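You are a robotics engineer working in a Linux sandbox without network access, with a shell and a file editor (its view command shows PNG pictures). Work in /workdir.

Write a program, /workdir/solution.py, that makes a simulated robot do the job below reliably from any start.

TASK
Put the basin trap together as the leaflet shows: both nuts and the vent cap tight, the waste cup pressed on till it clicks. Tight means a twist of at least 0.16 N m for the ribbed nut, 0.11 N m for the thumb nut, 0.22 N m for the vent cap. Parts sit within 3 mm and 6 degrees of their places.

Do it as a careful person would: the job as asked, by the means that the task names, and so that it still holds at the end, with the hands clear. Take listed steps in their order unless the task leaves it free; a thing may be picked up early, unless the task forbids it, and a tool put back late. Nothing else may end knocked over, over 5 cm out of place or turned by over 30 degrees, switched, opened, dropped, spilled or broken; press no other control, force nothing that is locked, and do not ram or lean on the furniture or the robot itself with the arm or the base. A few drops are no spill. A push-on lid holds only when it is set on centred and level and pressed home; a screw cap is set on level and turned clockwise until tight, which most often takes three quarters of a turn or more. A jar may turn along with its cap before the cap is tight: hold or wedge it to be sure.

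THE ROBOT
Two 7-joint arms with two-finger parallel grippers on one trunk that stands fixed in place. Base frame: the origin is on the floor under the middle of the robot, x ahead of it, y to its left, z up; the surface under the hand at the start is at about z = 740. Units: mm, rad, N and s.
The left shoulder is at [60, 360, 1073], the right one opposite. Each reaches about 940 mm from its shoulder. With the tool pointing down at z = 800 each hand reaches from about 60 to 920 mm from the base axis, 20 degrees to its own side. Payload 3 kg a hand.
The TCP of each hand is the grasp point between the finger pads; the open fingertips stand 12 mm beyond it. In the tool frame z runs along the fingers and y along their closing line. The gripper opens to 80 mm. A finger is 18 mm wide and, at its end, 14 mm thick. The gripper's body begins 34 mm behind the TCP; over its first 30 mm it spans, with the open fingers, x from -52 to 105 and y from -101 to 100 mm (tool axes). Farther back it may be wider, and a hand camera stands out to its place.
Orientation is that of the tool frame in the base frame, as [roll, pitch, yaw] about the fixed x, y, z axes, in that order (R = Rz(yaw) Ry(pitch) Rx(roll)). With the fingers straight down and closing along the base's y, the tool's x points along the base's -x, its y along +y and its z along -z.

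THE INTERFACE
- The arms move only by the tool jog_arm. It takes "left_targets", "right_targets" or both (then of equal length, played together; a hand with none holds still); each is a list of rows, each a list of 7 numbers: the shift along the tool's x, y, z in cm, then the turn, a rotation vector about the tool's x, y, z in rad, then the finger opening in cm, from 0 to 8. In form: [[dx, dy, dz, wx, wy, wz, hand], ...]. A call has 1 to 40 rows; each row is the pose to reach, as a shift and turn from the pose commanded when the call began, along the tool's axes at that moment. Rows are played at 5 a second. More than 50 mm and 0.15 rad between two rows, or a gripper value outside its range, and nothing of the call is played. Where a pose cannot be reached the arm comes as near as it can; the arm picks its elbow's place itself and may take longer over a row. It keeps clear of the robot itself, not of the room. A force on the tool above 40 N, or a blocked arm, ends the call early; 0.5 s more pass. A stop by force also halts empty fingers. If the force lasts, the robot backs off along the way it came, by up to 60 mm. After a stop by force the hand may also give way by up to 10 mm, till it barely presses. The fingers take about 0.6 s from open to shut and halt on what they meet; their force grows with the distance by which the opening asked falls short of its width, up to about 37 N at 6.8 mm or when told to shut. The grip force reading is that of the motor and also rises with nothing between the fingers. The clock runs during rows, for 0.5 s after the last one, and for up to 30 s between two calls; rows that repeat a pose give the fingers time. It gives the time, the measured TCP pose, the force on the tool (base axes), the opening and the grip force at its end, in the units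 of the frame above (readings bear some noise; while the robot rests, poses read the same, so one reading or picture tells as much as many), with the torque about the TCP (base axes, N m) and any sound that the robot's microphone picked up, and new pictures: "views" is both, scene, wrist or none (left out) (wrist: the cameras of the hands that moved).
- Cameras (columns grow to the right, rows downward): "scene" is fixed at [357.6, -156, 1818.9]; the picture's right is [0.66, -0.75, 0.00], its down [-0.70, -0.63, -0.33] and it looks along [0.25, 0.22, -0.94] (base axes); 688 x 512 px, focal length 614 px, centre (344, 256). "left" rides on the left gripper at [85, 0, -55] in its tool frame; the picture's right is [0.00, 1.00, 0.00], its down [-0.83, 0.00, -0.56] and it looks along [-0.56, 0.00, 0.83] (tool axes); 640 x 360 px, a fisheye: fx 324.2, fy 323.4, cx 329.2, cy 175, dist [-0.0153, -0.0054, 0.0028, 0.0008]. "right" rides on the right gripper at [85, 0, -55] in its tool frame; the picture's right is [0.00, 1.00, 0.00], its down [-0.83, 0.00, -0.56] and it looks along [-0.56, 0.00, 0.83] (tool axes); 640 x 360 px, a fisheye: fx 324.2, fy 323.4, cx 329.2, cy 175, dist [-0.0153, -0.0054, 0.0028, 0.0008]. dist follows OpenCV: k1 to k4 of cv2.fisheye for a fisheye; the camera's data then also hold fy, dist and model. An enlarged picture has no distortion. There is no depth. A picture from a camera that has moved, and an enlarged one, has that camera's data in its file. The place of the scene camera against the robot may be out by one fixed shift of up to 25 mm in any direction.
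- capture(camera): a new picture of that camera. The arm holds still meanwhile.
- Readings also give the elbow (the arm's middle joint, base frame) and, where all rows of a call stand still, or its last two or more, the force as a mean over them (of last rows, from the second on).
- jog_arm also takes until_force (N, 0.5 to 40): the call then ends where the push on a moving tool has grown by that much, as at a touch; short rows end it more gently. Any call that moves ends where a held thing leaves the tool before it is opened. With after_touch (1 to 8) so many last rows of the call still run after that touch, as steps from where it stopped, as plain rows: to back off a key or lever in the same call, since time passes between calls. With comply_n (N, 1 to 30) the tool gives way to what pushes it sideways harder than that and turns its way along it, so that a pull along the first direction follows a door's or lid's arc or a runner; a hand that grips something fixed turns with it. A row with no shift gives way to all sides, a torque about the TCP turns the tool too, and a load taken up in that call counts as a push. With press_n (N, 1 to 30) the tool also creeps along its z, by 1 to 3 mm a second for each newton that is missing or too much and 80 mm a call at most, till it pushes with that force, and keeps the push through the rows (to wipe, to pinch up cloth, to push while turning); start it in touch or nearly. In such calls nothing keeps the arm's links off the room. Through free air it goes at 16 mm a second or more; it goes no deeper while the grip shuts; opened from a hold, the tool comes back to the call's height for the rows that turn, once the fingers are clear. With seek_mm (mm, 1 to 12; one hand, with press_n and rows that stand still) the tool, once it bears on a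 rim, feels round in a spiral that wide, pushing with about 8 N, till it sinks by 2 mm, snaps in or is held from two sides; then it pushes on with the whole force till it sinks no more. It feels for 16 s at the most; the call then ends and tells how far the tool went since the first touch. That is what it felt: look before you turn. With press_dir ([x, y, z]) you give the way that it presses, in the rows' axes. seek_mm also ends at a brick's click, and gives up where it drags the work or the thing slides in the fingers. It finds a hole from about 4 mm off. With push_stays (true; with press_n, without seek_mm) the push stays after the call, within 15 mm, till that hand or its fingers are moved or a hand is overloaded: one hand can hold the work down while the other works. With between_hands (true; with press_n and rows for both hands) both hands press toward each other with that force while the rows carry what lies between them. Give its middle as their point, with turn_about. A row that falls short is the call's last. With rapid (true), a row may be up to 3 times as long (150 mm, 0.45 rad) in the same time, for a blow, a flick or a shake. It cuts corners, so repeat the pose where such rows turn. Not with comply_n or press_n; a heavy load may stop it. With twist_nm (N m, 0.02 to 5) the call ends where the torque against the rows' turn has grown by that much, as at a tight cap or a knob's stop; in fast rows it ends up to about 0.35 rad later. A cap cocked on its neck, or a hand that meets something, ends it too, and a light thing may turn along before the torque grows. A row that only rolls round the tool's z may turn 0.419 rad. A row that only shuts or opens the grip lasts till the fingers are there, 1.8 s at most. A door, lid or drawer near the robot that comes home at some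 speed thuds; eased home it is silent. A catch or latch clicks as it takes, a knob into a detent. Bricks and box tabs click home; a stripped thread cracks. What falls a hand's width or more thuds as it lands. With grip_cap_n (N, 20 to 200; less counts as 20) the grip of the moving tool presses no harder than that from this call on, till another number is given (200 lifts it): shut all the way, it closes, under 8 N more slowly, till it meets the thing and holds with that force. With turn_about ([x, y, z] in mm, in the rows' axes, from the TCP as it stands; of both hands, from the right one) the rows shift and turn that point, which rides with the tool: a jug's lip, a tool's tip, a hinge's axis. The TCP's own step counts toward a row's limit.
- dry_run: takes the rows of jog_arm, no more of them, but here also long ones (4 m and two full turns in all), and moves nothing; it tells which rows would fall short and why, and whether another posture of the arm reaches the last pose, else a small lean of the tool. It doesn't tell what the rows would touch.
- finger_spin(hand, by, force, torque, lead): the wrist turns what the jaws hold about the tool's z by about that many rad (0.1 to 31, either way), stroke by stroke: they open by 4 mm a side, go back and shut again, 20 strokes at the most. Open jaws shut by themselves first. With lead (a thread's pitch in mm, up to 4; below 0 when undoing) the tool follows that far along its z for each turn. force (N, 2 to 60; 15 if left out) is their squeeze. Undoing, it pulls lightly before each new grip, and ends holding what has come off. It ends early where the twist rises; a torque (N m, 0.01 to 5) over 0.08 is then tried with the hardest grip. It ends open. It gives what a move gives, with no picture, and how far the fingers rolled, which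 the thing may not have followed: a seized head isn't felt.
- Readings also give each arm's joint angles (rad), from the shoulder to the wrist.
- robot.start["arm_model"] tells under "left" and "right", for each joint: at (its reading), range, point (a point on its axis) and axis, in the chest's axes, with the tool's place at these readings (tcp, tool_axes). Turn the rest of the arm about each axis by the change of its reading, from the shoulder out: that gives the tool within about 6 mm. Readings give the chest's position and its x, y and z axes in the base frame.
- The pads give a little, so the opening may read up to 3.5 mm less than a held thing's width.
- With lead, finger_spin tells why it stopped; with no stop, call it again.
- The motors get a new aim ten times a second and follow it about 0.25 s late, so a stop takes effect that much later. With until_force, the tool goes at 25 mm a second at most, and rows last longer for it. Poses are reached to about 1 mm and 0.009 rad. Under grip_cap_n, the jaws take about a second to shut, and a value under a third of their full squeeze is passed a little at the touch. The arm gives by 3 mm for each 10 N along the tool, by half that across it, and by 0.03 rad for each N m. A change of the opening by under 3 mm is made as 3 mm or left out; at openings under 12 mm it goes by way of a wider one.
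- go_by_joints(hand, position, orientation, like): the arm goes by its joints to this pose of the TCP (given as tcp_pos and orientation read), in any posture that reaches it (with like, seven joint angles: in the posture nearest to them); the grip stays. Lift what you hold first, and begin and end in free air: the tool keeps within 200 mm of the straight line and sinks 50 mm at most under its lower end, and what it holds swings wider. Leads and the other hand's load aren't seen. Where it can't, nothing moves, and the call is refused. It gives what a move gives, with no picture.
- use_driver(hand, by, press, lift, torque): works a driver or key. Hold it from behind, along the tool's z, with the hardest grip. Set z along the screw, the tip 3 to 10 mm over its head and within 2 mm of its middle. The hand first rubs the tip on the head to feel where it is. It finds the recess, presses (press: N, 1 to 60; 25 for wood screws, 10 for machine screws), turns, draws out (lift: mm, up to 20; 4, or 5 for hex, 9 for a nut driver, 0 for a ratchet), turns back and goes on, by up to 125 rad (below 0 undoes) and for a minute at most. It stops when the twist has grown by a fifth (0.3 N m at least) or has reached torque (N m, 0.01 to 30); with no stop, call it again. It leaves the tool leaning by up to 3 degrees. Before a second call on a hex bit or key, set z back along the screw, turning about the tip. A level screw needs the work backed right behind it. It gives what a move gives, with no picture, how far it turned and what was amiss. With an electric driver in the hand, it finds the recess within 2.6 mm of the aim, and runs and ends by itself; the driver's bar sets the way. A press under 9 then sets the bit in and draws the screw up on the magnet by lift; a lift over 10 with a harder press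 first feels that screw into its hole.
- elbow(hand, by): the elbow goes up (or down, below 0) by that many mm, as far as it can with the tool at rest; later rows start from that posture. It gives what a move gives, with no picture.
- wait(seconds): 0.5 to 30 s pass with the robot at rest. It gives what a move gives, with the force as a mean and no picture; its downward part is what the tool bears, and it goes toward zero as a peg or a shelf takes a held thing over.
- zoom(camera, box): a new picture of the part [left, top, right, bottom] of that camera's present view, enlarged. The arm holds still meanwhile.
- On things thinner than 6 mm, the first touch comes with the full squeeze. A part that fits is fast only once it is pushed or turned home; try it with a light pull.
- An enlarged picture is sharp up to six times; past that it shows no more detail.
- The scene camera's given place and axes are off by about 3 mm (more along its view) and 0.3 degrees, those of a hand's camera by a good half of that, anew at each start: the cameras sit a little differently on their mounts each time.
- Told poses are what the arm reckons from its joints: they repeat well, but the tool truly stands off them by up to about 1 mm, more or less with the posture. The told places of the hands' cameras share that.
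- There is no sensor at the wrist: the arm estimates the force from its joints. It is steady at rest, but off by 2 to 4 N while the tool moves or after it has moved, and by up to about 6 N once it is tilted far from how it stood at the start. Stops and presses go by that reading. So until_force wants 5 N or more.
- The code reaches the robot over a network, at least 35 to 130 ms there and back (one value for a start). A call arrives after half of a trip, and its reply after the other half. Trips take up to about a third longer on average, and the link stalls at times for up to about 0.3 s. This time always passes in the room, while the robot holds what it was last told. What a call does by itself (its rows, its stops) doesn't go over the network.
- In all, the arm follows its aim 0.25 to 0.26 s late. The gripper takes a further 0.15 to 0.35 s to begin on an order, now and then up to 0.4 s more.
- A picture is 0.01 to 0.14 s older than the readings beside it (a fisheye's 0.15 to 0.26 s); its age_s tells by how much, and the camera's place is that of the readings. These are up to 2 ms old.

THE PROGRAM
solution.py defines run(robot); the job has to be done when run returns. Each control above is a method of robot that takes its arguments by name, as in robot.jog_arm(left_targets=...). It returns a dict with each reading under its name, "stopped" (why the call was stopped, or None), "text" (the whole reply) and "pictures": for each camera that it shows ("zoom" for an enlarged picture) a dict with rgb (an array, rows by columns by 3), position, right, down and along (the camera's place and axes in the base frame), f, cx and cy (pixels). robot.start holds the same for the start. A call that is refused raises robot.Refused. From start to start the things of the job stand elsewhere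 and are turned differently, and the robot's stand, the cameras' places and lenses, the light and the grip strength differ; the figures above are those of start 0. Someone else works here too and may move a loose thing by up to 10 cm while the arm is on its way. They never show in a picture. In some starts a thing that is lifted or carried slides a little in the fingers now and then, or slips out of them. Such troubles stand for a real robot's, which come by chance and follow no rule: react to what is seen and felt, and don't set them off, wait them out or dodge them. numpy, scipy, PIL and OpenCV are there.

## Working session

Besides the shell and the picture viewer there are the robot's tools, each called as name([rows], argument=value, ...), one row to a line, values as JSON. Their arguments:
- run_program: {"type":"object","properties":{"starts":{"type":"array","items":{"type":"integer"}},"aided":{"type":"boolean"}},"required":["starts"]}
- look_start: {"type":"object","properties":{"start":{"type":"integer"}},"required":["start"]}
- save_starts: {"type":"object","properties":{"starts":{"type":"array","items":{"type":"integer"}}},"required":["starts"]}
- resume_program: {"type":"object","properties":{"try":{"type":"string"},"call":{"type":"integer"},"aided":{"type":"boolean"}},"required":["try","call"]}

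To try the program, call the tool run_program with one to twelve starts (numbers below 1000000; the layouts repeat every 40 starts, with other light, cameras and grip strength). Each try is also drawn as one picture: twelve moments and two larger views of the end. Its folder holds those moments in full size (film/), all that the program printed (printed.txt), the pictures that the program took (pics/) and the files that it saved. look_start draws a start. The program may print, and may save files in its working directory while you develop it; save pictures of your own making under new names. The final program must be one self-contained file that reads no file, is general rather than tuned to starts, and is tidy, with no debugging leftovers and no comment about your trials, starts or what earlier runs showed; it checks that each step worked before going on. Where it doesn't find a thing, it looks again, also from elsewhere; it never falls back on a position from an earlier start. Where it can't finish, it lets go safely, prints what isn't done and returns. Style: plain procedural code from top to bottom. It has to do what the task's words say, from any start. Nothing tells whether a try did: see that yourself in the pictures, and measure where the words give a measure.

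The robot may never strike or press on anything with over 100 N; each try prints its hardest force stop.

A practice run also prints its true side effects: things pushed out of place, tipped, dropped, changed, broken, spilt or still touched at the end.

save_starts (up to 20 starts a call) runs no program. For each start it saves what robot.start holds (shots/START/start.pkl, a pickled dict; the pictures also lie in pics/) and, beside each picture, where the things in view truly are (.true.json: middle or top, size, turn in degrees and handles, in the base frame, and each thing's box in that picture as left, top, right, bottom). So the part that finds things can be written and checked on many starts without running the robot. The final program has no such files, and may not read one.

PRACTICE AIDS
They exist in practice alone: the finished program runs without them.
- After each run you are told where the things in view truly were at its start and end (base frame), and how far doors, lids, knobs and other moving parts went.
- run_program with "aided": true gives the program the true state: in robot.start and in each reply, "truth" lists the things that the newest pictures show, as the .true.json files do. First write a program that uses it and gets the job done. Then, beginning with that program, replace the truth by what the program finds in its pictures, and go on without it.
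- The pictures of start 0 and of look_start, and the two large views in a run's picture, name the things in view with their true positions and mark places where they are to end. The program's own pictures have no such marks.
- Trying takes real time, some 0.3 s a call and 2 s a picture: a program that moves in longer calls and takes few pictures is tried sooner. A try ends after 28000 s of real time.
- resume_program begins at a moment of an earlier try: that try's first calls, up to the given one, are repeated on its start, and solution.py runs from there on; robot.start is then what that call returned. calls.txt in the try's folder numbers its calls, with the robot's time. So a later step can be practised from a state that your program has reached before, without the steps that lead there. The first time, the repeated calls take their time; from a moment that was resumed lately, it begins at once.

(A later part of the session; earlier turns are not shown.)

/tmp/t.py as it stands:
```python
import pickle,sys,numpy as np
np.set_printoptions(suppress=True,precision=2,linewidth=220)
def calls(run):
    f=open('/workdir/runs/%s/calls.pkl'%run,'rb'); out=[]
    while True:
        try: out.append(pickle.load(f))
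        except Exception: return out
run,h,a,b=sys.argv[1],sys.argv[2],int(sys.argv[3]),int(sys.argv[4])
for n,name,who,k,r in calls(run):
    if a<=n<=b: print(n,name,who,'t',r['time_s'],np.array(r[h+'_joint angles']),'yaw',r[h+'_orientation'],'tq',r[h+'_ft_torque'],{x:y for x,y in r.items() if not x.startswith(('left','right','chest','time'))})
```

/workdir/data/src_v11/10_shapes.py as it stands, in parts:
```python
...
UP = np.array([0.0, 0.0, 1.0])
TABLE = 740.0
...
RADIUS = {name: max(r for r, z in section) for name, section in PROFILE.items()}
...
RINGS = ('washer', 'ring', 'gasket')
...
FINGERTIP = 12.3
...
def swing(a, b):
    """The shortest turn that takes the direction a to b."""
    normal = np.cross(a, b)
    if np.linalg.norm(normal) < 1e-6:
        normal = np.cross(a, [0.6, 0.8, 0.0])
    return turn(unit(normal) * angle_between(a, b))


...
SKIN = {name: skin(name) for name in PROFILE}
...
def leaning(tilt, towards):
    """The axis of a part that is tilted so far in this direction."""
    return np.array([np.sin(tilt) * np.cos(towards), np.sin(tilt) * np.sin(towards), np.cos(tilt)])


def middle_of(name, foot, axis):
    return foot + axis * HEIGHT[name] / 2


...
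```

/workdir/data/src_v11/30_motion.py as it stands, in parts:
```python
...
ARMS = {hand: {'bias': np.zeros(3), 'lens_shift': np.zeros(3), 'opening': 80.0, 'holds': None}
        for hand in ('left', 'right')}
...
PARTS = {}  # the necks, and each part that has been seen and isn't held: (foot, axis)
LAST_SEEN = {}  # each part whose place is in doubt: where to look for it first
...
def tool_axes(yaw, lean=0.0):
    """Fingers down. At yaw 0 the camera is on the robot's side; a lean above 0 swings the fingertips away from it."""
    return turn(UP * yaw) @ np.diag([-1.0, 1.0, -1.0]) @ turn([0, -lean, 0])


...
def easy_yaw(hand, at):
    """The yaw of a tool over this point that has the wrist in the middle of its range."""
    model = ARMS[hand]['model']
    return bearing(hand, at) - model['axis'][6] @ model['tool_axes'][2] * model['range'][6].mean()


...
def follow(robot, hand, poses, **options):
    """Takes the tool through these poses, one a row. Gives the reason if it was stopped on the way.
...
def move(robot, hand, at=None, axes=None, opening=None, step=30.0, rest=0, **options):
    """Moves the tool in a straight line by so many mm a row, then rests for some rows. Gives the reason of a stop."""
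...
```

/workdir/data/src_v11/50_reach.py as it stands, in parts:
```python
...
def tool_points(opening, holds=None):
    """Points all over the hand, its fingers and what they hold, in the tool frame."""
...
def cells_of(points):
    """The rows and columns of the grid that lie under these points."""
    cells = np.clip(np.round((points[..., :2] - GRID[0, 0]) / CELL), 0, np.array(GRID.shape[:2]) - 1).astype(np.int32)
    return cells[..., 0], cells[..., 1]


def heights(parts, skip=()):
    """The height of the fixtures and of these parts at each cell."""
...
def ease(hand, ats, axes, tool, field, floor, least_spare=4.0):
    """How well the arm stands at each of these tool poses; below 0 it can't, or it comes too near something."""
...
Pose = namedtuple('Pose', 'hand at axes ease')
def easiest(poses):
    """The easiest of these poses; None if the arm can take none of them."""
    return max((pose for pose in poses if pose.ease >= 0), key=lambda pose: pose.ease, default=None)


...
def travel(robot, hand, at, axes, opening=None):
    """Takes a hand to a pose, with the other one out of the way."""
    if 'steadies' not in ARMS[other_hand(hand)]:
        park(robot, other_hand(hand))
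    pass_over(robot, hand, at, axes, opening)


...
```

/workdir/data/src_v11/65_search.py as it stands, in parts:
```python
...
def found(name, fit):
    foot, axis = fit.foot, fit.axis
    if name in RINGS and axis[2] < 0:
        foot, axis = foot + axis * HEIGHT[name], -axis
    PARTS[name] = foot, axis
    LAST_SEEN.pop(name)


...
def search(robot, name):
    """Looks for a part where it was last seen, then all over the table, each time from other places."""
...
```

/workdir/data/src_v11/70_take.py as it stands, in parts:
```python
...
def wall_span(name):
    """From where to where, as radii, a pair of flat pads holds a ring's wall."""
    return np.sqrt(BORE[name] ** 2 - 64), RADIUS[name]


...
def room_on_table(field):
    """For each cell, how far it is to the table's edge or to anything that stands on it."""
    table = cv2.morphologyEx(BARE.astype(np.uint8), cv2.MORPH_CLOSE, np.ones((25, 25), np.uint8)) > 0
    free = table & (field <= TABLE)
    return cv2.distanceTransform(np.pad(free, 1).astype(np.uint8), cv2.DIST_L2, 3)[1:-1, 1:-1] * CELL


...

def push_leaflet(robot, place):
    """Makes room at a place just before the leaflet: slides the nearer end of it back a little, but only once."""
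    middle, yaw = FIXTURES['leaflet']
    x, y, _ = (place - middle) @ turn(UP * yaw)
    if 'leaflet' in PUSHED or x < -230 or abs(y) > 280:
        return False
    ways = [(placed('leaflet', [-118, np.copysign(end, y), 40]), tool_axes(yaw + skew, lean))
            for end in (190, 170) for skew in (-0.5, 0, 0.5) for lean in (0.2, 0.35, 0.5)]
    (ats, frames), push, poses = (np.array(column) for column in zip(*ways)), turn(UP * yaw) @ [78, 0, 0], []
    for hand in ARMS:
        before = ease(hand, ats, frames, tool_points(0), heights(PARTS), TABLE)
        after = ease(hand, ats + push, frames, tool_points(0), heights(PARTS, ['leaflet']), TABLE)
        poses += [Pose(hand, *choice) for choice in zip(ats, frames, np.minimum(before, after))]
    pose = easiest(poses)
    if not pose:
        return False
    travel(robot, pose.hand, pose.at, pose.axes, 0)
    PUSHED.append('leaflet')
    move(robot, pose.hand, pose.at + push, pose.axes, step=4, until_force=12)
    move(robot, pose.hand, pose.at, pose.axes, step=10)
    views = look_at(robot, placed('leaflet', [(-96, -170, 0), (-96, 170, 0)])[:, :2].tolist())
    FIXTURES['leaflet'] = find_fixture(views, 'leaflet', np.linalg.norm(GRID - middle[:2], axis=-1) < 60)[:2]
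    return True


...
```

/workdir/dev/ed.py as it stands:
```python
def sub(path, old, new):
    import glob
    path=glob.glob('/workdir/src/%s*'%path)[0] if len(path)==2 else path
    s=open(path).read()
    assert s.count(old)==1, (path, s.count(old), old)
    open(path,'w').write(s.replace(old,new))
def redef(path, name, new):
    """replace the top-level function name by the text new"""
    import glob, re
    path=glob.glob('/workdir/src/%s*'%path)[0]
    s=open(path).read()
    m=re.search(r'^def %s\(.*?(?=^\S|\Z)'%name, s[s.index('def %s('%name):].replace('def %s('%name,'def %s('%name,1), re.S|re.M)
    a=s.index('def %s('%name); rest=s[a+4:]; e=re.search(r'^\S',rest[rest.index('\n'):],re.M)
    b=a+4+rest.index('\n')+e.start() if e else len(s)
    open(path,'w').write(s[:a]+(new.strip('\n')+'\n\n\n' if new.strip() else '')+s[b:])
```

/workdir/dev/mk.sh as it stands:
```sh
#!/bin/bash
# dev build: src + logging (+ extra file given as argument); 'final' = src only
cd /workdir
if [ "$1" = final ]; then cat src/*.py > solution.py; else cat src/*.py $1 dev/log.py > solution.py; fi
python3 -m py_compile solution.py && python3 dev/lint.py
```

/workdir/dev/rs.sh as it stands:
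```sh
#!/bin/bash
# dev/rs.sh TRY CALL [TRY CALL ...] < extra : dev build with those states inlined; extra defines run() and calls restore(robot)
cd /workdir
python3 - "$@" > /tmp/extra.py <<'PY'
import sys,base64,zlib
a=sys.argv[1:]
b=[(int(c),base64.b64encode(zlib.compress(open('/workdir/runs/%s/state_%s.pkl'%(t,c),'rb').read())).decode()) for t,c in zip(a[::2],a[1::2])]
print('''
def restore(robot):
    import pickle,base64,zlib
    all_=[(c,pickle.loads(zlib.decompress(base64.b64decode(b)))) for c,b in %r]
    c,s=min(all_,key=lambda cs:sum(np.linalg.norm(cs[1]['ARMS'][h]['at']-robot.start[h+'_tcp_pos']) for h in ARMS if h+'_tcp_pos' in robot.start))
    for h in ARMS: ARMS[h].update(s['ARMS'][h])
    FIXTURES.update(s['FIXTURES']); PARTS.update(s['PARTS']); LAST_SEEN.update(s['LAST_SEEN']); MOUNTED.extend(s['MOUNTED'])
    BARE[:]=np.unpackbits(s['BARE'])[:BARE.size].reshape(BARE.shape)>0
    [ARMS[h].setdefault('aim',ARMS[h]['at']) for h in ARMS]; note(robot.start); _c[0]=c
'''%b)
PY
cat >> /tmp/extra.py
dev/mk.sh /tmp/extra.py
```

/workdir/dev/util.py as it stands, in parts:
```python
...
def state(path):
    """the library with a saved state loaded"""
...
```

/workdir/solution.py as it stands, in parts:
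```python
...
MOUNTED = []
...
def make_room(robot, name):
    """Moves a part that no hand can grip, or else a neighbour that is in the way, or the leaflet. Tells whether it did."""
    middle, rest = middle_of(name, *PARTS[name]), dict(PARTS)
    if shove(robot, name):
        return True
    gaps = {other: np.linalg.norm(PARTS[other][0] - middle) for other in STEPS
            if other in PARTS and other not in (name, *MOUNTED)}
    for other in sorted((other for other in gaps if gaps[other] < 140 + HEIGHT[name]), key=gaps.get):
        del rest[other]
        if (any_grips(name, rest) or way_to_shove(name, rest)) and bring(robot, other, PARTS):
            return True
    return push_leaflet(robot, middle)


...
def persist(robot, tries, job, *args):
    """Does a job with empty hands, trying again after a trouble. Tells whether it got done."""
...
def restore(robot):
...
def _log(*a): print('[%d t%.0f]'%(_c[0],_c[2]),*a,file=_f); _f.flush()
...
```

View /workdir/runs/079_start741/pics/274_zoom.png

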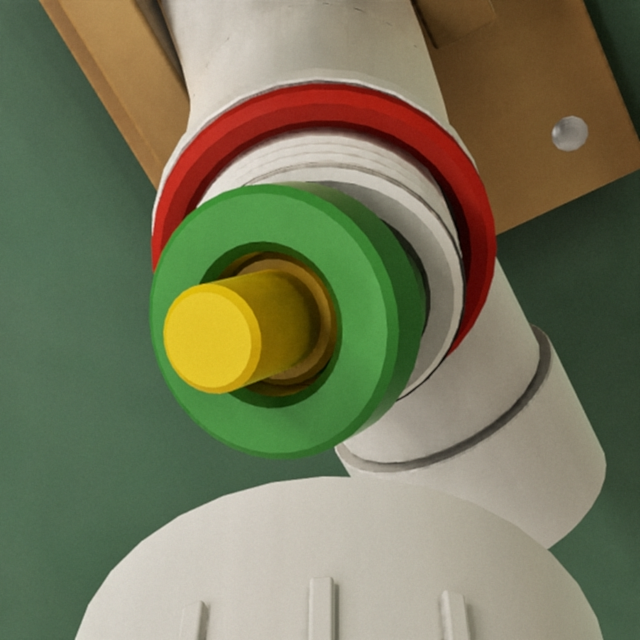

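```bash
cd /workdir; cat > /tmp/t2.py <<'E'
import pickle,sys,numpy as np
np.set_printoptions(suppress=True,precision=2,linewidth=220)
exec(open('/tmp/t.py').read().split('run,h')[0])
for n,name,who,k,r in calls('077_start741'):
    if 201<=n<=211: print(n,name,who,r['right_tcp_pos'],r['right_orientation'],r['right_width'],r['right_ft_force'],{a:(len(b),np.round(b[0],2),np.round(b[-1],2)) if 'targets' in a else b for a,b in k.items()})
E
python3 /tmp/t2.py | cut -c1-330
```

```text
203 jog_arm set_on<mount [637.9, -175.6, 945.4] [3.14, -0.002, -2.044] 45.7 [-2.2, -0.6, 1.3] {'right_targets': (6, array([ 0.05,  0.07,  0.88, -0.  , -0.  ,  0.  ,  0.  ]), array([ 0.22, -0.03,  3.63, -0.01, -0.  ,  0.  ,  0.  ]))}
204 jog_arm set_on<mount [638.2, -175.2, 917.8] [3.14, 0.007, -2.052] 45.0 [-1.3, -0.6, 0.6] {'right_targets': (8, array([-0.  ,  0.05,  0.36, -0.  , -0.  ,  0.  ,  0.  ]), array([-0.  , -0.04,  3.  , -0.  , -0.  ,  0.  ,  0.  ])), 'until_force': 6}
205 finger_spin spin<set_on [637.8, -175.6, 916.6] [-3.135, -0.005, 1.225] 68.0 [-1.5, -0.8, 1.9] {'hand': 'right', 'by': 3, 'force': 25, 'torque': 0.36, 'lead': 3}
206 jog_arm unwind<spin [637.7, -175.4, 916.3] [3.137, 0.002, -2.327] 68.0 [-2.5, -0.7, 1.2] {'right_targets': (22, array([0. , 0. , 0. , 0. , 0. , 0. , 6.8]), array([ 0.  ,  0.  ,  0.  , -0.  , -0.  , -2.73,  6.8 ]))}
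207 jog_arm unwind<spin [637.9, -175.8, 916.4] [3.136, 0.002, -2.203] 68.0 [-1.5, 0.4, -0.7] {'right_targets': (1, array([ 0.  , -0.01, -0.01, -0.  , -0.  , -0.12,  6.8 ]), array([ 0.  , -0.01, -0.01, -0.  , -0.  , -0.12,  6.8 ]))}
208 jog_arm let_go<set_on [637.1, -175.6, 916.6] [3.138, 0.002, -2.203] 79.9 [-1.5, -0.5, 1.0] {'right_targets': (7, array([ 0.01, -0.01,  0.01,  0.  ,  0.  ,  0.  ,  8.  ]), array([ 0.01, -0.01,  0.01,  0.  ,  0.  ,  0.  ,  8.  ]))}
209 jog_arm let_go<set_on [638.0, -176.0, 951.4] [3.129, 0.0, -2.203] 79.9 [-2.9, -0.7, 0.3] {'right_targets': (5, array([ 0.01,  0.04, -0.71, -0.  , -0.  , -0.  ,  8.  ]), array([-0.02, -0.01, -3.49, -0.  , -0.  ,  0.  ,  8.  ]))}
210 jog_arm travel<screw_tight [639.0, -175.5, 945.1] [-3.142, 0.002, -2.051] 59.9 [-2.9, -1.3, 0.7] {'right_targets': (7, array([-0.02, -0.05, -0.  ,  0.01,  0.  , -0.08,  6.05]), array([-0.05, -0.1 ,  0.6 ,  0.01,  0.  , -0.15,  6.05]))}
211 jog_arm screw_tight<finish [638.8, -175.9, 925.8] [-3.142, 0.002, -2.051] 59.9 [-2.3, 0.3, 1.4] {'right_targets': (5, array([-0.02,  0.01,  0.4 ,  0.  ,  0.  , -0.  ,  6.05]), array([ 0.02, -0.01,  1.94,  0.  ,  0.  , -0.  ,  6.05])), 'until_force': 6}
```

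```bash
cd /workdir
sed -n 120,199p src/10_shapes.py; ls runs/066_start222/state_* | tr '\n' ' '; grep -n -E "search|  -> \(arr|TROUBLE" runs/066_start222/log.txt | head -12 | cut -c1-160; grep -l "no hand gets at" runs/*/log.txt | tr '\n' ' '
```

```text
    local = np.vstack([circle(r, max(z, above), 20) for r, z in PROFILE[name]])
    return foot + local @ swing(UP, axis).T


def skin(name):
    """Circles on a part's surface, about a millimetre apart."""
    section = np.array(PROFILE[name], float)
    return np.array([circle(*(a + (b - a) * s), 20) for a, b in zip(section, np.roll(section, -1, 0))
                     for s in np.arange(0, 1, 1 / np.ceil(np.linalg.norm(b - a)))])


SKIN = {name: skin(name) for name in PROFILE}


def resting_tilts(name):
    """For each degree of tilt, the tilt (rad) at which a part comes to rest when it is let go so on the table."""
    rims, tilts = SKIN[name][:, 0], np.radians(np.arange(181))
    radii = np.hypot(rims[:, 0], rims[:, 1])
    moments = cv2.moments(np.float32(PROFILE[name]))
    middle = moments['m11'] / moments['m10']
    height = (np.outer(np.sin(tilts), radii) + np.outer(np.cos(tilts), middle - rims[:, 2])).max(1)
    lower = np.array([max(k - 3, 0) + height[max(k - 3, 0):k + 4].argmin() for k in range(181)])
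    for _ in range(7):
        lower = lower[lower]
    return tilts[lower]


RESTS = {name: resting_tilts(name) for name in STEPS}


def tilt_of(axis):
    return angle_between(axis, UP)


def upright(name, axis):
    """Tells whether a part stands straight enough to be gripped in the usual way."""
    return tilt_of(axis) < (0.15 if name in RINGS else 0.45)


def on_its_side(axis):
    return np.hypot(*axis[:2]) > 0.15


def on_edge(name, axis):
    return name in RINGS and tilt_of(axis) > 1


def level(axis):
    return abs(axis[2]) > np.cos(0.04)


def leaning(tilt, towards):
    """The axis of a part that is tilted so far in this direction."""
    return np.array([np.sin(tilt) * np.cos(towards), np.sin(tilt) * np.sin(towards), np.cos(tilt)])


def middle_of(name, foot, axis):
    return foot + axis * HEIGHT[name] / 2


def project(picture, points):
    """The pixels at which a picture shows points of the base frame."""
    d = (points - picture['position']) @ np.array([picture['right'], picture['down'], picture['along']]).T
    x, y, z = d[..., 0], d[..., 1], d[..., 2]
    if picture.get('model') == 'fisheye':
        r = np.maximum(np.hypot(x, y), 1e-6)
        t = np.arctan2(r, z)
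        scale = t * np.polyval([*picture['dist'][::-1], 1], t * t) / r
    else:
        scale = 1 / np.maximum(z, 1e-3)
    return np.stack([picture['cx'] - 0.5 + picture['f'] * x * scale,
                     picture['cy'] - 0.5 + picture.get('fy', picture['f']) * y * scale], -1)


def paint_hull(mask, picture, points):
    if ((points - picture['position']) @ picture['along']).min() > 1 or picture.get('model') == 'fisheye':
        pixels = np.clip(project(picture, points), -5000, 5000).round().astype(np.int32)
        cv2.fillConvexPoly(mask, cv2.convexHull(pixels), 1)


runs/066_start222/state_103.pkl runs/066_start222/state_122.pkl runs/066_start222/state_142.pkl runs/066_start222/state_161.pkl runs/066_start222/state_181.pkl runs/066_start222/state_200.pkl runs/066_start222/state_220.pkl runs/066_start222/state_239.pkl runs/066_start222/state_259.pkl runs/066_start222/state_53.pkl runs/066_start222/state_72.pkl runs/066_start222/state_85.pkl 30:[63 t174] !! TROUBLE in bring the blue washer slipped out of the fingers
31:[63 t174] !! TROUBLE in make_handy the blue washer slipped out of the fingers
32:[63 t174] == search washer
42:[72 t193]   -> (array([717.41,  47.41, 752.  ]), array([0., 0., 1.]))
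45:[72 t193] !! TROUBLE in make_handy no hand gets at the blue washer
46:[72 t193] == search washer
58:[85 t241]   -> (array([717.49,  47.67, 752.  ]), array([0., 0., 1.]))
61:[85 t241] !! TROUBLE in make_handy no hand gets at the blue washer
79:[103 t280] == search washer
141:[122 t361]   -> (array([717.45,  47.45, 752.02]), array([0., 0., 1.]))
144:[122 t361] !! TROUBLE in mount no hand gets at the blue washer
146:[122 t361] == search washer
runs/030_start58/log.txt runs/043_start178/log.txt runs/044_start179/log.txt runs/047_start283/log.txt runs/048_start179/log.txt runs/050_start288/log.txt runs/050_start294/log.txt runs/053_start404/log.txt runs/053_start417/log.txt runs/065_start106/log.txt runs/066_start222/log.txt runs/070_start222/log.txt runs/072_start725/log.txt runs/077_start747/log.txt 
```

```bash
cd /workdir; python3 - <<'E'
import sys; sys.path.insert(0,'dev')
from ed import *
sub('70','''def push_leaflet(robot, place):''','''def way_to_drag(name):
    """A pose with the shut fingertips on top of a part, and the stroke from there that draws it into the open; or None."""
    (foot, axis), field = PARTS[name], heights(PARTS, [name])
    middle, points = middle_of(name, foot, axis), foot + SKIN[name].reshape(-1, 3) @ swing(UP, axis).T
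    ways = [leaning(np.pi / 2, towards) for towards in np.radians(range(0, 360, 20))]
    room_round, reach = room_on_table(field), np.mean(wall_span(name)) if name in RINGS else RADIUS[name] / 2
    for way in sorted(ways, key=lambda way: -room_round[cells_of(middle + 70 * way)]):
        steps = np.arange(0, 71, 10)[:, None] * way
        caught = (field[cells_of(points + steps[:, None])] > points[:, 2] + 3).mean(1)
        under = np.linalg.norm((points - middle - reach * way)[:, :2], axis=1) < 9
        if under.any() and np.diff(caught).max() < 0.02 and room_round[cells_of(middle + steps[-1])] > RADIUS[name]:
            top, poses = np.r_[(middle + reach * way)[:2], points[under, 2].max()], []
            for hand in ARMS:
                frames = np.array([tool_axes(easy_yaw(hand, top) + yaw, lean)
                                   for yaw in np.linspace(-2.4, 2.4, 17) for lean in np.arange(-4, 5) / 4])
                ats = top - FINGERTIP * frames[..., 2] + 9 * frames[..., 0] * np.sign(frames[:, 2, :1].round(3))
                merits = np.min([ease(hand, ats + step, frames, tool_points(0), field, TABLE) for step in steps[[0, 3, 7]]], 0)
                poses += [Pose(hand, *choice) for choice in zip(ats, frames, merits - 5 * (1 + frames[:, 2, 2]))]
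            if easiest(poses):
                return easiest(poses), steps[-1]


def drag(robot, name):
    """Presses lightly on a part and draws it away from what keeps the jaws off. Tells whether a way to do so was found."""
    way = way_to_drag(name)
    if way:
        (hand, at, axes, _), stroke = way
        travel(robot, hand, at + 0.3 * stroke + UP * 25, axes, 0)
        move(robot, hand, at + UP * 6, axes, step=5, rest=2, until_force=8)
        move(robot, hand, at - UP * 6, axes, step=2, until_force=6)
        move(robot, hand, ARMS[hand]['at'] + stroke, axes, step=4, until_force=15)
        LAST_SEEN[name] = middle_of(name, *PARTS[name]) + (ARMS[hand]['at'] - at) * [1, 1, 0]
        move(robot, hand, ARMS[hand]['at'] + UP * 20, axes, step=5)
    return bool(way)


def push_leaflet(robot, place):''')
E
cat > dev/t_drag.py <<'E'
import sys,time; sys.path.insert(0,'dev')
import util,numpy as np
for st,name in (('077_start747/state_316.pkl','cover'),('066_start222/state_72.pkl','washer'),('047_start283/'+sys.argv[1],'thumb')):
    try: L=util.state(st)
    except Exception as e: print(st,e); continue
    t=time.time(); w=L['way_to_drag'](name); m,y=L['FIXTURES']['trap']
    print(st,name,L['PARTS'][name],'from trap',((L['PARTS'][name][0]-m)@L['turn'](L['UP']*y)).round(),'%.1f s'%(time.time()-t))
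    if w: print('   ',w[0].hand,w[0].at,'z axis',w[0].axes[:,2],'ease %.1f'%w[0].ease,'stroke',w[1])
E
ls runs/047_start283/state_* | tr '\n' ' '; python3 dev/t_drag.py state_76.pkl
```

```text
runs/047_start283/state_113.pkl runs/047_start283/state_135.pkl runs/047_start283/state_161.pkl runs/047_start283/state_183.pkl runs/047_start283/state_202.pkl runs/047_start283/state_218.pkl runs/047_start283/state_243.pkl runs/047_start283/state_268.pkl runs/047_start283/state_286.pkl runs/047_start283/state_303.pkl runs/047_start283/state_315.pkl runs/047_start283/state_326.pkl runs/047_start283/state_338.pkl runs/047_start283/state_349.pkl runs/047_start283/state_361.pkl runs/047_start283/state_372.pkl runs/047_start283/state_383.pkl runs/047_start283/state_52.pkl runs/047_start283/state_64.pkl runs/047_start283/state_72.pkl runs/047_start283/state_81.pkl 077_start747/state_316.pkl cover (array([ 609.21, -159.03,  740.84]), array([-0.01, -0.05,  1.  ])) from trap [ -30. -130.    1.] 0.9 s
    left [ 597.09 -168.64  776.51] z axis [ 0.66  0.16 -0.73] ease 20.3 stroke [-53.62 -45.     0.  ]
066_start222/state_72.pkl washer (array([717.41,  47.41, 752.  ]), array([0., 0., 1.])) from trap [27. 76. 12.] 0.9 s
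    left [734.86  49.2  775.13] z axis [ 0.04 -0.68 -0.73] ease 20.2 stroke [70.  0.  0.]
047_start283/state_76.pkl list index out of range
```

```bash
cd /workdir; python3 - <<'E'
import sys; sys.path.insert(0,'dev')
from ed import *
sub('70','key=lambda way: -room_round[cells_of(middle + 70 * way)]):','key=lambda way: 15 * way[0] - min(room_round[cells_of(middle + 70 * way)], 70)):')
sub('70','    return push_leaflet(robot, middle)','    return drag(robot, name) or push_leaflet(robot, middle)')
E
python3 dev/t_drag.py state_52.pkl; grep -n -E "== (make_handy|mount|search) thumb|push_leaf|TROUBLE" runs/047_start283/log.txt | head | cut -c1-150
dev/rs.sh 077_start747 316 066_start222 72 <<'E'
def run(robot):
    restore(robot)
    name='cover' if 'pipe' in MOUNTED else 'washer'
    if name=='cover': LAST_SEEN[name]=PARTS[name][0]; ok=persist(robot,5,mount,name)
    else: ok=persist(robot,4,make_handy,name)
    _log('RESULT',name,ok,_T.get(name))
    for h in ARMS: persist(robot,2,park,h)
E
```

```text
077_start747/state_316.pkl cover (array([ 609.21, -159.03,  740.84]), array([-0.01, -0.05,  1.  ])) from trap [ -30. -130.    1.] 0.8 s
    left [ 597.09 -168.64  776.51] z axis [ 0.66  0.16 -0.73] ease 20.3 stroke [-53.62 -45.     0.  ]
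066_start222/state_72.pkl washer (array([717.41,  47.41, 752.  ]), array([0., 0., 1.])) from trap [27. 76. 12.] 0.8 s
    left [713.34  62.96 775.11] z axis [-0.25 -0.41 -0.88] ease 21.9 stroke [-12.16  68.94   0.  ]
047_start283/state_52.pkl thumb (array([ 660., -103.,  740.]), array([0., 0., 1.])) from trap [ 69. -23.   0.] 2.6 s
22:[56 t167] push_leaflet<make_room  l [776.8  25.1 783.4] w 0.0 F [-1.6  0.9  6.8] {'until_force': 12} 
23:[57 t170] push_leaflet<make_room  l [700.3  32.5 777.9] w 0.0 F [1.  0.  1.1]  
34:[72 t209] !! TROUBLE in mount the inlet pipe slipped out of the fingers
251:[303 t849] == mount thumb
254:[303 t849] !! TROUBLE in mount no hand gets at the thumb nut
255:[303 t849] == mount thumb
256:[303 t849] == search thumb
268:[315 t881] !! TROUBLE in mount no hand gets at the thumb nut
269:[315 t881] == mount thumb
270:[315 t881] == search thumb
unused: []
longest line 11030
```

resume_program(try="077_start747", call=316, aided=true)

```text
start 747: the program ran to its end; ended at 1936 s after 289 calls; force stops 0; side effects: none; picture: runs/080_start747/film.png
truly, at the start (base frame, mm): inlet pipe middle [811.0, 193.0, 782.0], turned -23.0 degrees; blue washer middle [646.0, 166.0, 761.0], turned -92.0 degrees; red ring middle [654.0, 405.0, 759.0], turned -92.0 degrees; valve seat middle [582.0, -204.0, 752.0], turned -51.0 degrees; valve float middle [640.0, -451.0, 756.0], turned 126.0 degrees; black gasket middle [649.0, 244.0, 760.0], turned -92.0 degrees; strainer middle [652.0, 328.0, 762.0], turned -92.0 degrees; drain cover middle [515.0, -334.0, 751.0], turned 156.0 degrees; ribbed nut middle [550.0, 108.0, 753.0], turned 130.0 degrees; vent cap middle [744.0, -352.0, 761.0], turned -79.0 degrees; waste cup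 middle [550.0, 218.0, 774.0], turned 164.0 degrees; thumb nut middle [686.0, -251.0, 746.0], turned -171.0 degrees; ribbed board middle [650.0, 284.0, 748.0], turned -92.0 degrees
truly, at the end (base frame, mm): inlet pipe middle [640.0, 15.0, 877.0], turned -141.0 degrees; blue washer middle [640.0, 15.0, 869.0], turned -115.0 degrees; red ring middle [640.0, -75.0, 870.0], turned -136.0 degrees; valve seat middle [641.0, -75.0, 883.0], turned -66.0 degrees; valve float middle [641.0, -75.0, 891.0], turned 145.0 degrees; black gasket middle [640.0, 14.0, 943.0], turned -119.0 degrees; strainer middle [640.0, 14.0, 951.0], turned -121.0 degrees; drain cover middle [623.0, -157.0, 751.0], turned 157.0 degrees; ribbed nut middle [640.0, 15.0, 864.0], turned 130.0 degrees; vent cap middle [640.0, -75.0, 893.0], turned -54.0 degrees; waste cup middle [640.0, 15.0, 934.0], turned 149.0 degrees; thumb nut middle [640.0, 15.0, 963.0], turned 167.0 degrees
Trouble: no hand gets at the drain cover.
Trouble: no hand gets at the drain cover.
Trouble: no hand gets at the drain cover.
Trouble: no hand gets at the drain cover.
Trouble: no hand gets at the drain cover.
```

resume_program(try="066_start222", call=72, aided=true)

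```text
start 222: the program ran to its end; ended at 282 s after 33 calls; force stops 0; side effects: none; picture: runs/081_start222/film.png
truly, at the start (base frame, mm): inlet pipe middle [593.0, 44.0, 782.0], turned 128.0 degrees; blue washer middle [879.0, 157.0, 761.0], turned -63.0 degrees; red ring middle [771.0, 371.0, 759.0], turned -63.0 degrees; valve seat middle [645.0, 157.0, 752.0], turned 150.0 degrees; valve float middle [463.0, -74.0, 756.0], turned 45.0 degrees; black gasket middle [844.0, 227.0, 760.0], turned -63.0 degrees; strainer middle [805.0, 303.0, 762.0], turned -63.0 degrees; drain cover middle [565.0, -83.0, 751.0], turned -60.0 degrees; ribbed nut middle [517.0, 368.0, 753.0], turned 62.0 degrees; vent cap middle [615.0, -437.0, 761.0], turned 100.0 degrees; waste cup middle [641.0, 292.0, 774.0], turned 136.0 degrees; thumb nut middle [516.0, -238.0, 746.0], turned 7.0 degrees
truly, at the end (base frame, mm): inlet pipe middle [593.0, 44.0, 782.0], turned 128.0 degrees; blue washer middle [509.0, 19.0, 744.0], turned -151.0 degrees; red ring middle [771.0, 371.0, 759.0], turned -63.0 degrees; valve seat middle [645.0, 157.0, 752.0], turned 150.0 degrees; valve float middle [463.0, -74.0, 756.0], turned 45.0 degrees; black gasket middle [844.0, 227.0, 760.0], turned -63.0 degrees; strainer middle [805.0, 303.0, 762.0], turned -63.0 degrees; drain cover middle [565.0, -83.0, 751.0], turned -60.0 degrees; ribbed nut middle [517.0, 368.0, 753.0], turned 62.0 degrees; vent cap middle [615.0, -437.0, 761.0], turned 100.0 degrees; waste cup middle [641.0, 292.0, 774.0], turned 136.0 degrees; thumb nut middle [516.0, -238.0, 746.0], turned 7.0 degrees
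```

```bash
cd /workdir; for r in 080_start747 081_start222; do echo "## $r"; grep -v -E "FIT.*examine|raise_elbow" runs/$r/log.txt | cut -c1-200 | head -50; done
```

```text
## 080_start747
[316 t0] == mount cover
[316 t0] == search cover
[323 t1025]   -> cover[610, -160, 740]0.74
[325 t1031]   -> (array([ 609.23, -159.05,  740.84]), array([-0.01, -0.05,  1.  ]))
[325 t1031] == bring cover
[325 t1031]   -> False
[330 t1057] drag<make_room  l [ 596.9 -169.   782.5] w 0.0 F [2.3 0.9 2.5] {'until_force': 8} 
[331 t1059] drag<make_room  l [ 596.8 -170.   775.3] w 0.0 F [2.4 0.6 4. ] {'until_force': 6} ['TOUCH']
[332 t1063] drag<make_room  l [ 543.1 -214.2  774.9] w 0.0 F [2.3 2.  2.7] {'until_force': 15} 
[333 t1065] drag<make_room  l [ 543.3 -213.5  794.7] w 0.0 F [1.5 0.9 2.7]  
[333 t1065] == search cover
[337 t1081] go_by_joints<park go_by_joints l [ 350.   430.3 1123.2] w 0.0 F [2.7 0.2 1.2]  
[343 t1090]   -> cover[610, -162, 740]0.72
[345 t1097]   -> (array([ 610.41, -159.72,  740.83]), array([-0.01, -0.05,  1.  ]))
[345 t1097] == bring cover
[345 t1097]   -> False
[350 t1122] drag<make_room  l [ 595.8 -170.5  781.7] w 0.0 F [3.2 0.4 3.1] {'until_force': 8} 
[351 t1124] drag<make_room  l [ 596.  -171.3  774.7] w 0.0 F [2.8 1.  1.9] {'until_force': 6} ['TOUCH']
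[352 t1129] drag<make_room  l [ 541.7 -215.4  774.2] w 0.0 F [3.7 0.9 2.8] {'until_force': 15} 
[353 t1130] drag<make_room  l [ 541.5 -214.7  794. ] w 0.0 F [2.8 0.6 1.2]  
[353 t1130] == search cover
[362 t1149]   -> cover[612, -161, 740]0.72
[364 t1156]   -> (array([ 611.92, -160.12,  740.81]), array([-0.01, -0.05,  1.  ]))
[364 t1156] == bring cover
[364 t1156]   -> False
[369 t1181] drag<make_room  l [ 596.6 -170.6  781.6] w 0.0 F [2.5 0.9 3.8] {'until_force': 8} 
[370 t1184] drag<make_room  l [ 596.6 -171.2  774.6] w 0.0 F [ 3.  -0.2  3.6] {'until_force': 6} ['TOUCH']
[371 t1188] drag<make_room  l [ 543.2 -216.3  774.2] w 0.0 F [3.5 1.4 3.3] {'until_force': 15} 
[372 t1189] drag<make_room  l [ 543.4 -216.1  794.3] w 0.0 F [3.8 0.3 2.3]  
[372 t1189] == search cover
[381 t1208]   -> cover[613, -162, 740]0.72
[384 t1216]   -> (array([ 613.16, -159.78,  740.77]), array([-0.01, -0.05,  1.  ]))
[384 t1216] == bring cover
[384 t1216]   -> False
[390 t1243] drag<make_room  l [ 597.4 -170.5  781.5] w 0.0 F [2.6 0.7 2.6] {'until_force': 8} 
[391 t1245] drag<make_room  l [ 597.8 -170.9  774.4] w 0.0 F [2.4 0.  2.6] {'until_force': 6} ['TOUCH']
[392 t1249] drag<make_room  l [ 543.7 -216.4  774.4] w 0.0 F [2.7 1.1 2.9] {'until_force': 15} 
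[393 t1251] drag<make_room  l [ 544.2 -216.2  794.5] w 0.0 F [2.  0.7 2.4]  
[393 t1251] == search cover
[402 t1270]   -> cover[615, -161, 740]0.72
[404 t1276]   -> (array([ 615.03, -159.97,  740.8 ]), array([-0.01, -0.05,  1.  ]))
[404 t1276] == bring cover
[404 t1276]   -> False
[409 t1302] drag<make_room  l [ 600.4 -171.5  781.3] w 0.0 F [2.1 1.6 2.7] {'until_force': 8} 
[410 t1304] drag<make_room  l [ 600.5 -172.   774.6] w 0.0 F [1.5 0.1 3.9] {'until_force': 6} ['TOUCH']
[411 t1308] drag<make_room  l [ 546.8 -216.1  774.9] w 0.0 F [2.4 1.6 2.4] {'until_force': 15} 
[412 t1310] drag<make_room  l [ 547.5 -215.8  795.2] w 0.0 F [1.9 1.7 2.3]  
[412 t1310] == search cover
[421 t1328]   -> cover[618, -161, 740]0.70
[423 t1335]   -> (array([ 616.67, -159.84,  740.81]), array([-0.01, -0.05,  1.  ]))
## 081_start222
[72 t0] == bring washer
[72 t0]   -> False
[76 t203] drag<make_room  l [713.7  63.2 781.5] w 0.0 F [0.7 1.2 0.3] {'until_force': 8} 
[77 t205] drag<make_room  l [713.8  63.4 775.1] w 0.0 F [-1.2  2.4  0.3] {'until_force': 6} ['TOUCH']
[78 t210] drag<make_room  l [701.7 131.9 774.8] w 0.0 F [1.5 0.6 0.1] {'until_force': 15} 
[79 t211] drag<make_room  l [701.7 131.8 794.7] w 0.0 F [ 0.1  1.1 -2.6]  
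[79 t211] == search washer
[86 t224]   -> pipe[595, 46, 740]0.91 washer[720, 49, 752]0.74 nut[519, 373, 740]0.69 ring[772, 374, 757]0.87 seat[646, 159, 740]0.91 float[466, -72, 740]0.94 cap[620, -429, 740]0.84 cup[643, 295, 740
[88 t233]   -> (array([718.17,  47.57, 752.  ]), array([0., 0., 1.]))
[88 t233] == bring washer
[91 t250]   FIT 9 aim_at washer [718.11  47.75 751.  ] d(tool) [-0.3  0.2  0.9] tilt [22.2 -0.1] up 0 share 0.99 sup 45 col 0.87  true [717.0, 47.0, 756.0] tilt 0
[92 t252] take<bring  l [717.4  66.6 781. ] w 15.1 F [ 0.7  1.5 -0.2]  
[93 t254] take<bring  l [717.3  65.8 766.8] w 15.1 F [0.5 1.2 0.8] {'until_force': 5} ['TOUCH']
[94 t255] take<bring  l [717.1  65.8 767.7] w 15.1 F [ 1.8 -0.2 -0.6]  
[95 t257] take<bring  l [717.6  65.7 769.2] w 3.5 F [0.  3.7 1.4]  
[96 t258] take<bring  l [717.1  65.8 793.8] w 3.5 F [ 1.   0.8 -1.1]  
[99 t267] put_down<bring  l [527.1  15.3 757.6] w 3.5 F [-2.3  0.4 -0.7] {'until_force': 6} ['TOUCH']
[100 t270] loosen<let_go  l [527.1  15.3 757.6] w 8.9 F [-1.   0.  -1.4]  
[101 t271] loosen<let_go  l [527.6  14.9 756.1] w 9.2 F [-1.  -1.1  0.8] {'until_force': 6} ['TOUCH']
[102 t273] let_go<put_down  l [526.3  15.5 757.4] w 18.1 F [-0.8  1.3 -1.1]  
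[103 t275] let_go<put_down  l [526.2  15.4 782.8] w 18.1 F [ 1.1  1.3 -2.2]  
[103 t275]   -> True
[103 t275] RESULT washer True (103, {'name': 'blue washer', 'centre': [509.0, 19.0, 744.0], 'size': [41.0, 41.0, 8.0], 'yaw': -151.0, 'tilt': 0, 'foot_top_z': [740.0, 748.0]})
[104 t276] park<persist  l [526.3  15.8 818.6] w 18.1 F [-0.8  1.1 -2.6]  
[105 t282] park<persist  l [ 349.   430.3 1122. ] w 18.1 F [-2.   0.1 -1.6]  
[105 t282] END mounted 0 real 63 s cpu 19 s
```

```bash
cd /workdir; python3 - <<'E'
import sys; sys.path.insert(0,'dev')
from ed import *
sub('70','''        move(robot, hand, ARMS[hand]['at'] + stroke, axes, step=4, until_force=15)
''','''        path = [(ARMS[hand]['at'] + stroke * share, axes) for share in np.clip(np.linspace(-0.3, 1, 24), 0, 1)]
        follow(robot, hand, path, press_n=7, press_dir=(-UP @ axes).tolist())
''')
E
dev/rs.sh 077_start747 316 066_start222 72 <<'E'
def run(robot):
    restore(robot)
    name='cover' if 'pipe' in MOUNTED else 'washer'
    drag(robot,name); search(robot,name)
    _log('RESULT',name,_T.get(name))
E
```

```text
unused: []
longest line 11030
```

resume_program(try="077_start747", call=316, aided=true)

```text
start 747: the program ran to its end; ended at 1073 s after 20 calls; force stops 0; side effects: none; picture: runs/082_start747/film.png
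truly, at the start (base frame, mm): inlet pipe middle [811.0, 193.0, 782.0], turned -23.0 degrees; blue washer middle [646.0, 166.0, 761.0], turned -92.0 degrees; red ring middle [654.0, 405.0, 759.0], turned -92.0 degrees; valve seat middle [582.0, -204.0, 752.0], turned -51.0 degrees; valve float middle [640.0, -451.0, 756.0], turned 126.0 degrees; black gasket middle [649.0, 244.0, 760.0], turned -92.0 degrees; strainer middle [652.0, 328.0, 762.0], turned -92.0 degrees; drain cover middle [515.0, -334.0, 751.0], turned 156.0 degrees; ribbed nut middle [550.0, 108.0, 753.0], turned 130.0 degrees; vent cap middle [744.0, -352.0, 761.0], turned -79.0 degrees; waste cup middle [550.0, 218.0, 774.0], turned 164.0 degrees; thumb nut middle [686.0, -251.0, 746.0], turned -171.0 degrees; ribbed board middle [650.0, 284.0, 748.0], turned -92.0 degrees
truly, at the end (base frame, mm): inlet pipe middle [640.0, 15.0, 877.0], turned -141.0 degrees; red ring middle [640.0, -75.0, 870.0], turned -136.0 degrees; black gasket middle [640.0, 14.0, 943.0], turned -119.0 degrees; strainer middle [640.0, 14.0, 951.0], turned -121.0 degrees; drain cover middle [613.0, -161.0, 751.0], turned 157.0 degrees; ribbed nut middle [640.0, 15.0, 864.0], turned 130.0 degrees; vent cap middle [640.0, -75.0, 893.0], turned -54.0 degrees; waste cup middle [640.0, 15.0, 934.0], turned 149.0 degrees; thumb nut middle [640.0, 15.0, 963.0], turned 167.0 degrees; leaflet middle [965.0, -90.0, 873.0], turned -90.0 degrees
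```

resume_program(try="066_start222", call=72, aided=true)

```text
start 222: the program ran to its end; ended at 230 s after 16 calls; force stops 0; side effects: none; picture: runs/083_start222/film.png
truly, at the start (base frame, mm): inlet pipe middle [593.0, 44.0, 782.0], turned 128.0 degrees; blue washer middle [879.0, 157.0, 761.0], turned -63.0 degrees; red ring middle [771.0, 371.0, 759.0], turned -63.0 degrees; valve seat middle [645.0, 157.0, 752.0], turned 150.0 degrees; valve float middle [463.0, -74.0, 756.0], turned 45.0 degrees; black gasket middle [844.0, 227.0, 760.0], turned -63.0 degrees; strainer middle [805.0, 303.0, 762.0], turned -63.0 degrees; drain cover middle [565.0, -83.0, 751.0], turned -60.0 degrees; ribbed nut middle [517.0, 368.0, 753.0], turned 62.0 degrees; vent cap middle [615.0, -437.0, 761.0], turned 100.0 degrees; waste cup middle [641.0, 292.0, 774.0], turned 136.0 degrees; thumb nut middle [516.0, -238.0, 746.0], turned 7.0 degrees
truly, at the end (base frame, mm): inlet pipe middle [593.0, 44.0, 782.0], turned 128.0 degrees; blue washer middle [722.0, 55.0, 756.0], turned -30.0 degrees; red ring middle [771.0, 371.0, 759.0], turned -63.0 degrees; valve seat middle [645.0, 157.0, 752.0], turned 150.0 degrees; valve float middle [463.0, -74.0, 756.0], turned 45.0 degrees; black gasket middle [844.0, 227.0, 760.0], turned -63.0 degrees; strainer middle [805.0, 303.0, 762.0], turned -63.0 degrees; drain cover middle [565.0, -83.0, 751.0], turned -60.0 degrees; ribbed nut middle [517.0, 368.0, 753.0], turned 62.0 degrees; vent cap middle [615.0, -437.0, 761.0], turned 100.0 degrees; waste cup middle [641.0, 292.0, 774.0], turned 136.0 degrees; thumb nut middle [516.0, -238.0, 746.0], turned 7.0 degrees; ribbed board middle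 [826.0, 262.0, 748.0], turned -63.0 degrees; leaflet middle [980.0, -179.0, 873.0], turned -73.0 degrees
```

```bash
cd /workdir; for r in 082_start747 083_start222; do echo "## $r"; grep -v -E "FIT.*examine|raise_elbow" runs/$r/log.txt | cut -c1-300 | head -20; done
```

```text
## 082_start747
[321 t1032] drag<run  l [ 596.7 -168.3  782.3] w 0.0 F [2.1 1.2 2.9] {'until_force': 8} 
[322 t1034] drag<run  l [ 597.  -168.7  775.5] w 0.0 F [1.6 0.6 2.8] {'until_force': 6} ['TOUCH']
[323 t1039] drag<run  l [ 542.8 -213.6  767.8] w 0.0 F [4.1 2.9 6.4] {'press_n': 7} 
[324 t1041] drag<run  l [ 542.8 -213.3  786.2] w 0.0 F [2.6 1.4 3. ]  
[324 t1041] == search cover
[328 t1057] go_by_joints<park go_by_joints l [ 349.9  430.1 1123.2] w 0.0 F [1.3 0.3 1. ]  
[334 t1067]   -> cover[612, -161, 740]0.73
[336 t1073]   -> (array([ 612.42, -160.15,  740.79]), array([-0.01, -0.05,  1.  ]))
[336 t1073] RESULT cover (336, {'name': 'drain cover', 'centre': [613.0, -161.0, 751.0], 'size': [54.0, 54.0, 21.0], 'yaw': 157.0, 'tilt': 3, 'foot_top_z': [739.0, 764.0]})
[336 t1073] END mounted 11 real 35 s cpu 6 s
## 083_start222
[76 t201] drag<run  l [713.4  62.7 781.2] w 0.0 F [-0.9  0.6 -0.8] {'until_force': 8} 
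[77 t203] drag<run  l [713.9  62.9 775.1] w 0.0 F [-0.8  0.9  0.2] {'until_force': 6} ['TOUCH']
[78 t208] drag<run  l [702.1 126.3 755.1] w 0.0 F [-0.6 -9.4  9.3] {'press_n': 7} 
[79 t210] drag<run  l [701.  131.1 771. ] w 0.0 F [-0.4  2.3 -2.1]  
[79 t210] == search washer
[86 t222]   -> pipe[595, 46, 740]0.91 washer[724, 57, 752]0.75 nut[519, 373, 740]0.69 ring[772, 374, 757]0.87 seat[647, 159, 740]0.91 float[466, -72, 740]0.94 cap[620, -429, 740]0.85 cup[643, 295, 740]0.90 gasket[846, 230, 757]0.74 strainer[807, 306, 757]0.87 thumb[520, -235, 740]0.90 cover[568, -80
[88 t230]   -> (array([723.12,  55.51, 752.01]), array([-0.,  0.,  1.]))
[88 t230] RESULT washer (88, {'name': 'blue washer', 'centre': [722.0, 55.0, 756.0], 'size': [41.0, 41.0, 8.0], 'yaw': -30.0, 'tilt': 0, 'foot_top_z': [752.0, 760.0]})
[88 t230] END mounted 0 real 26 s cpu 8 s
```

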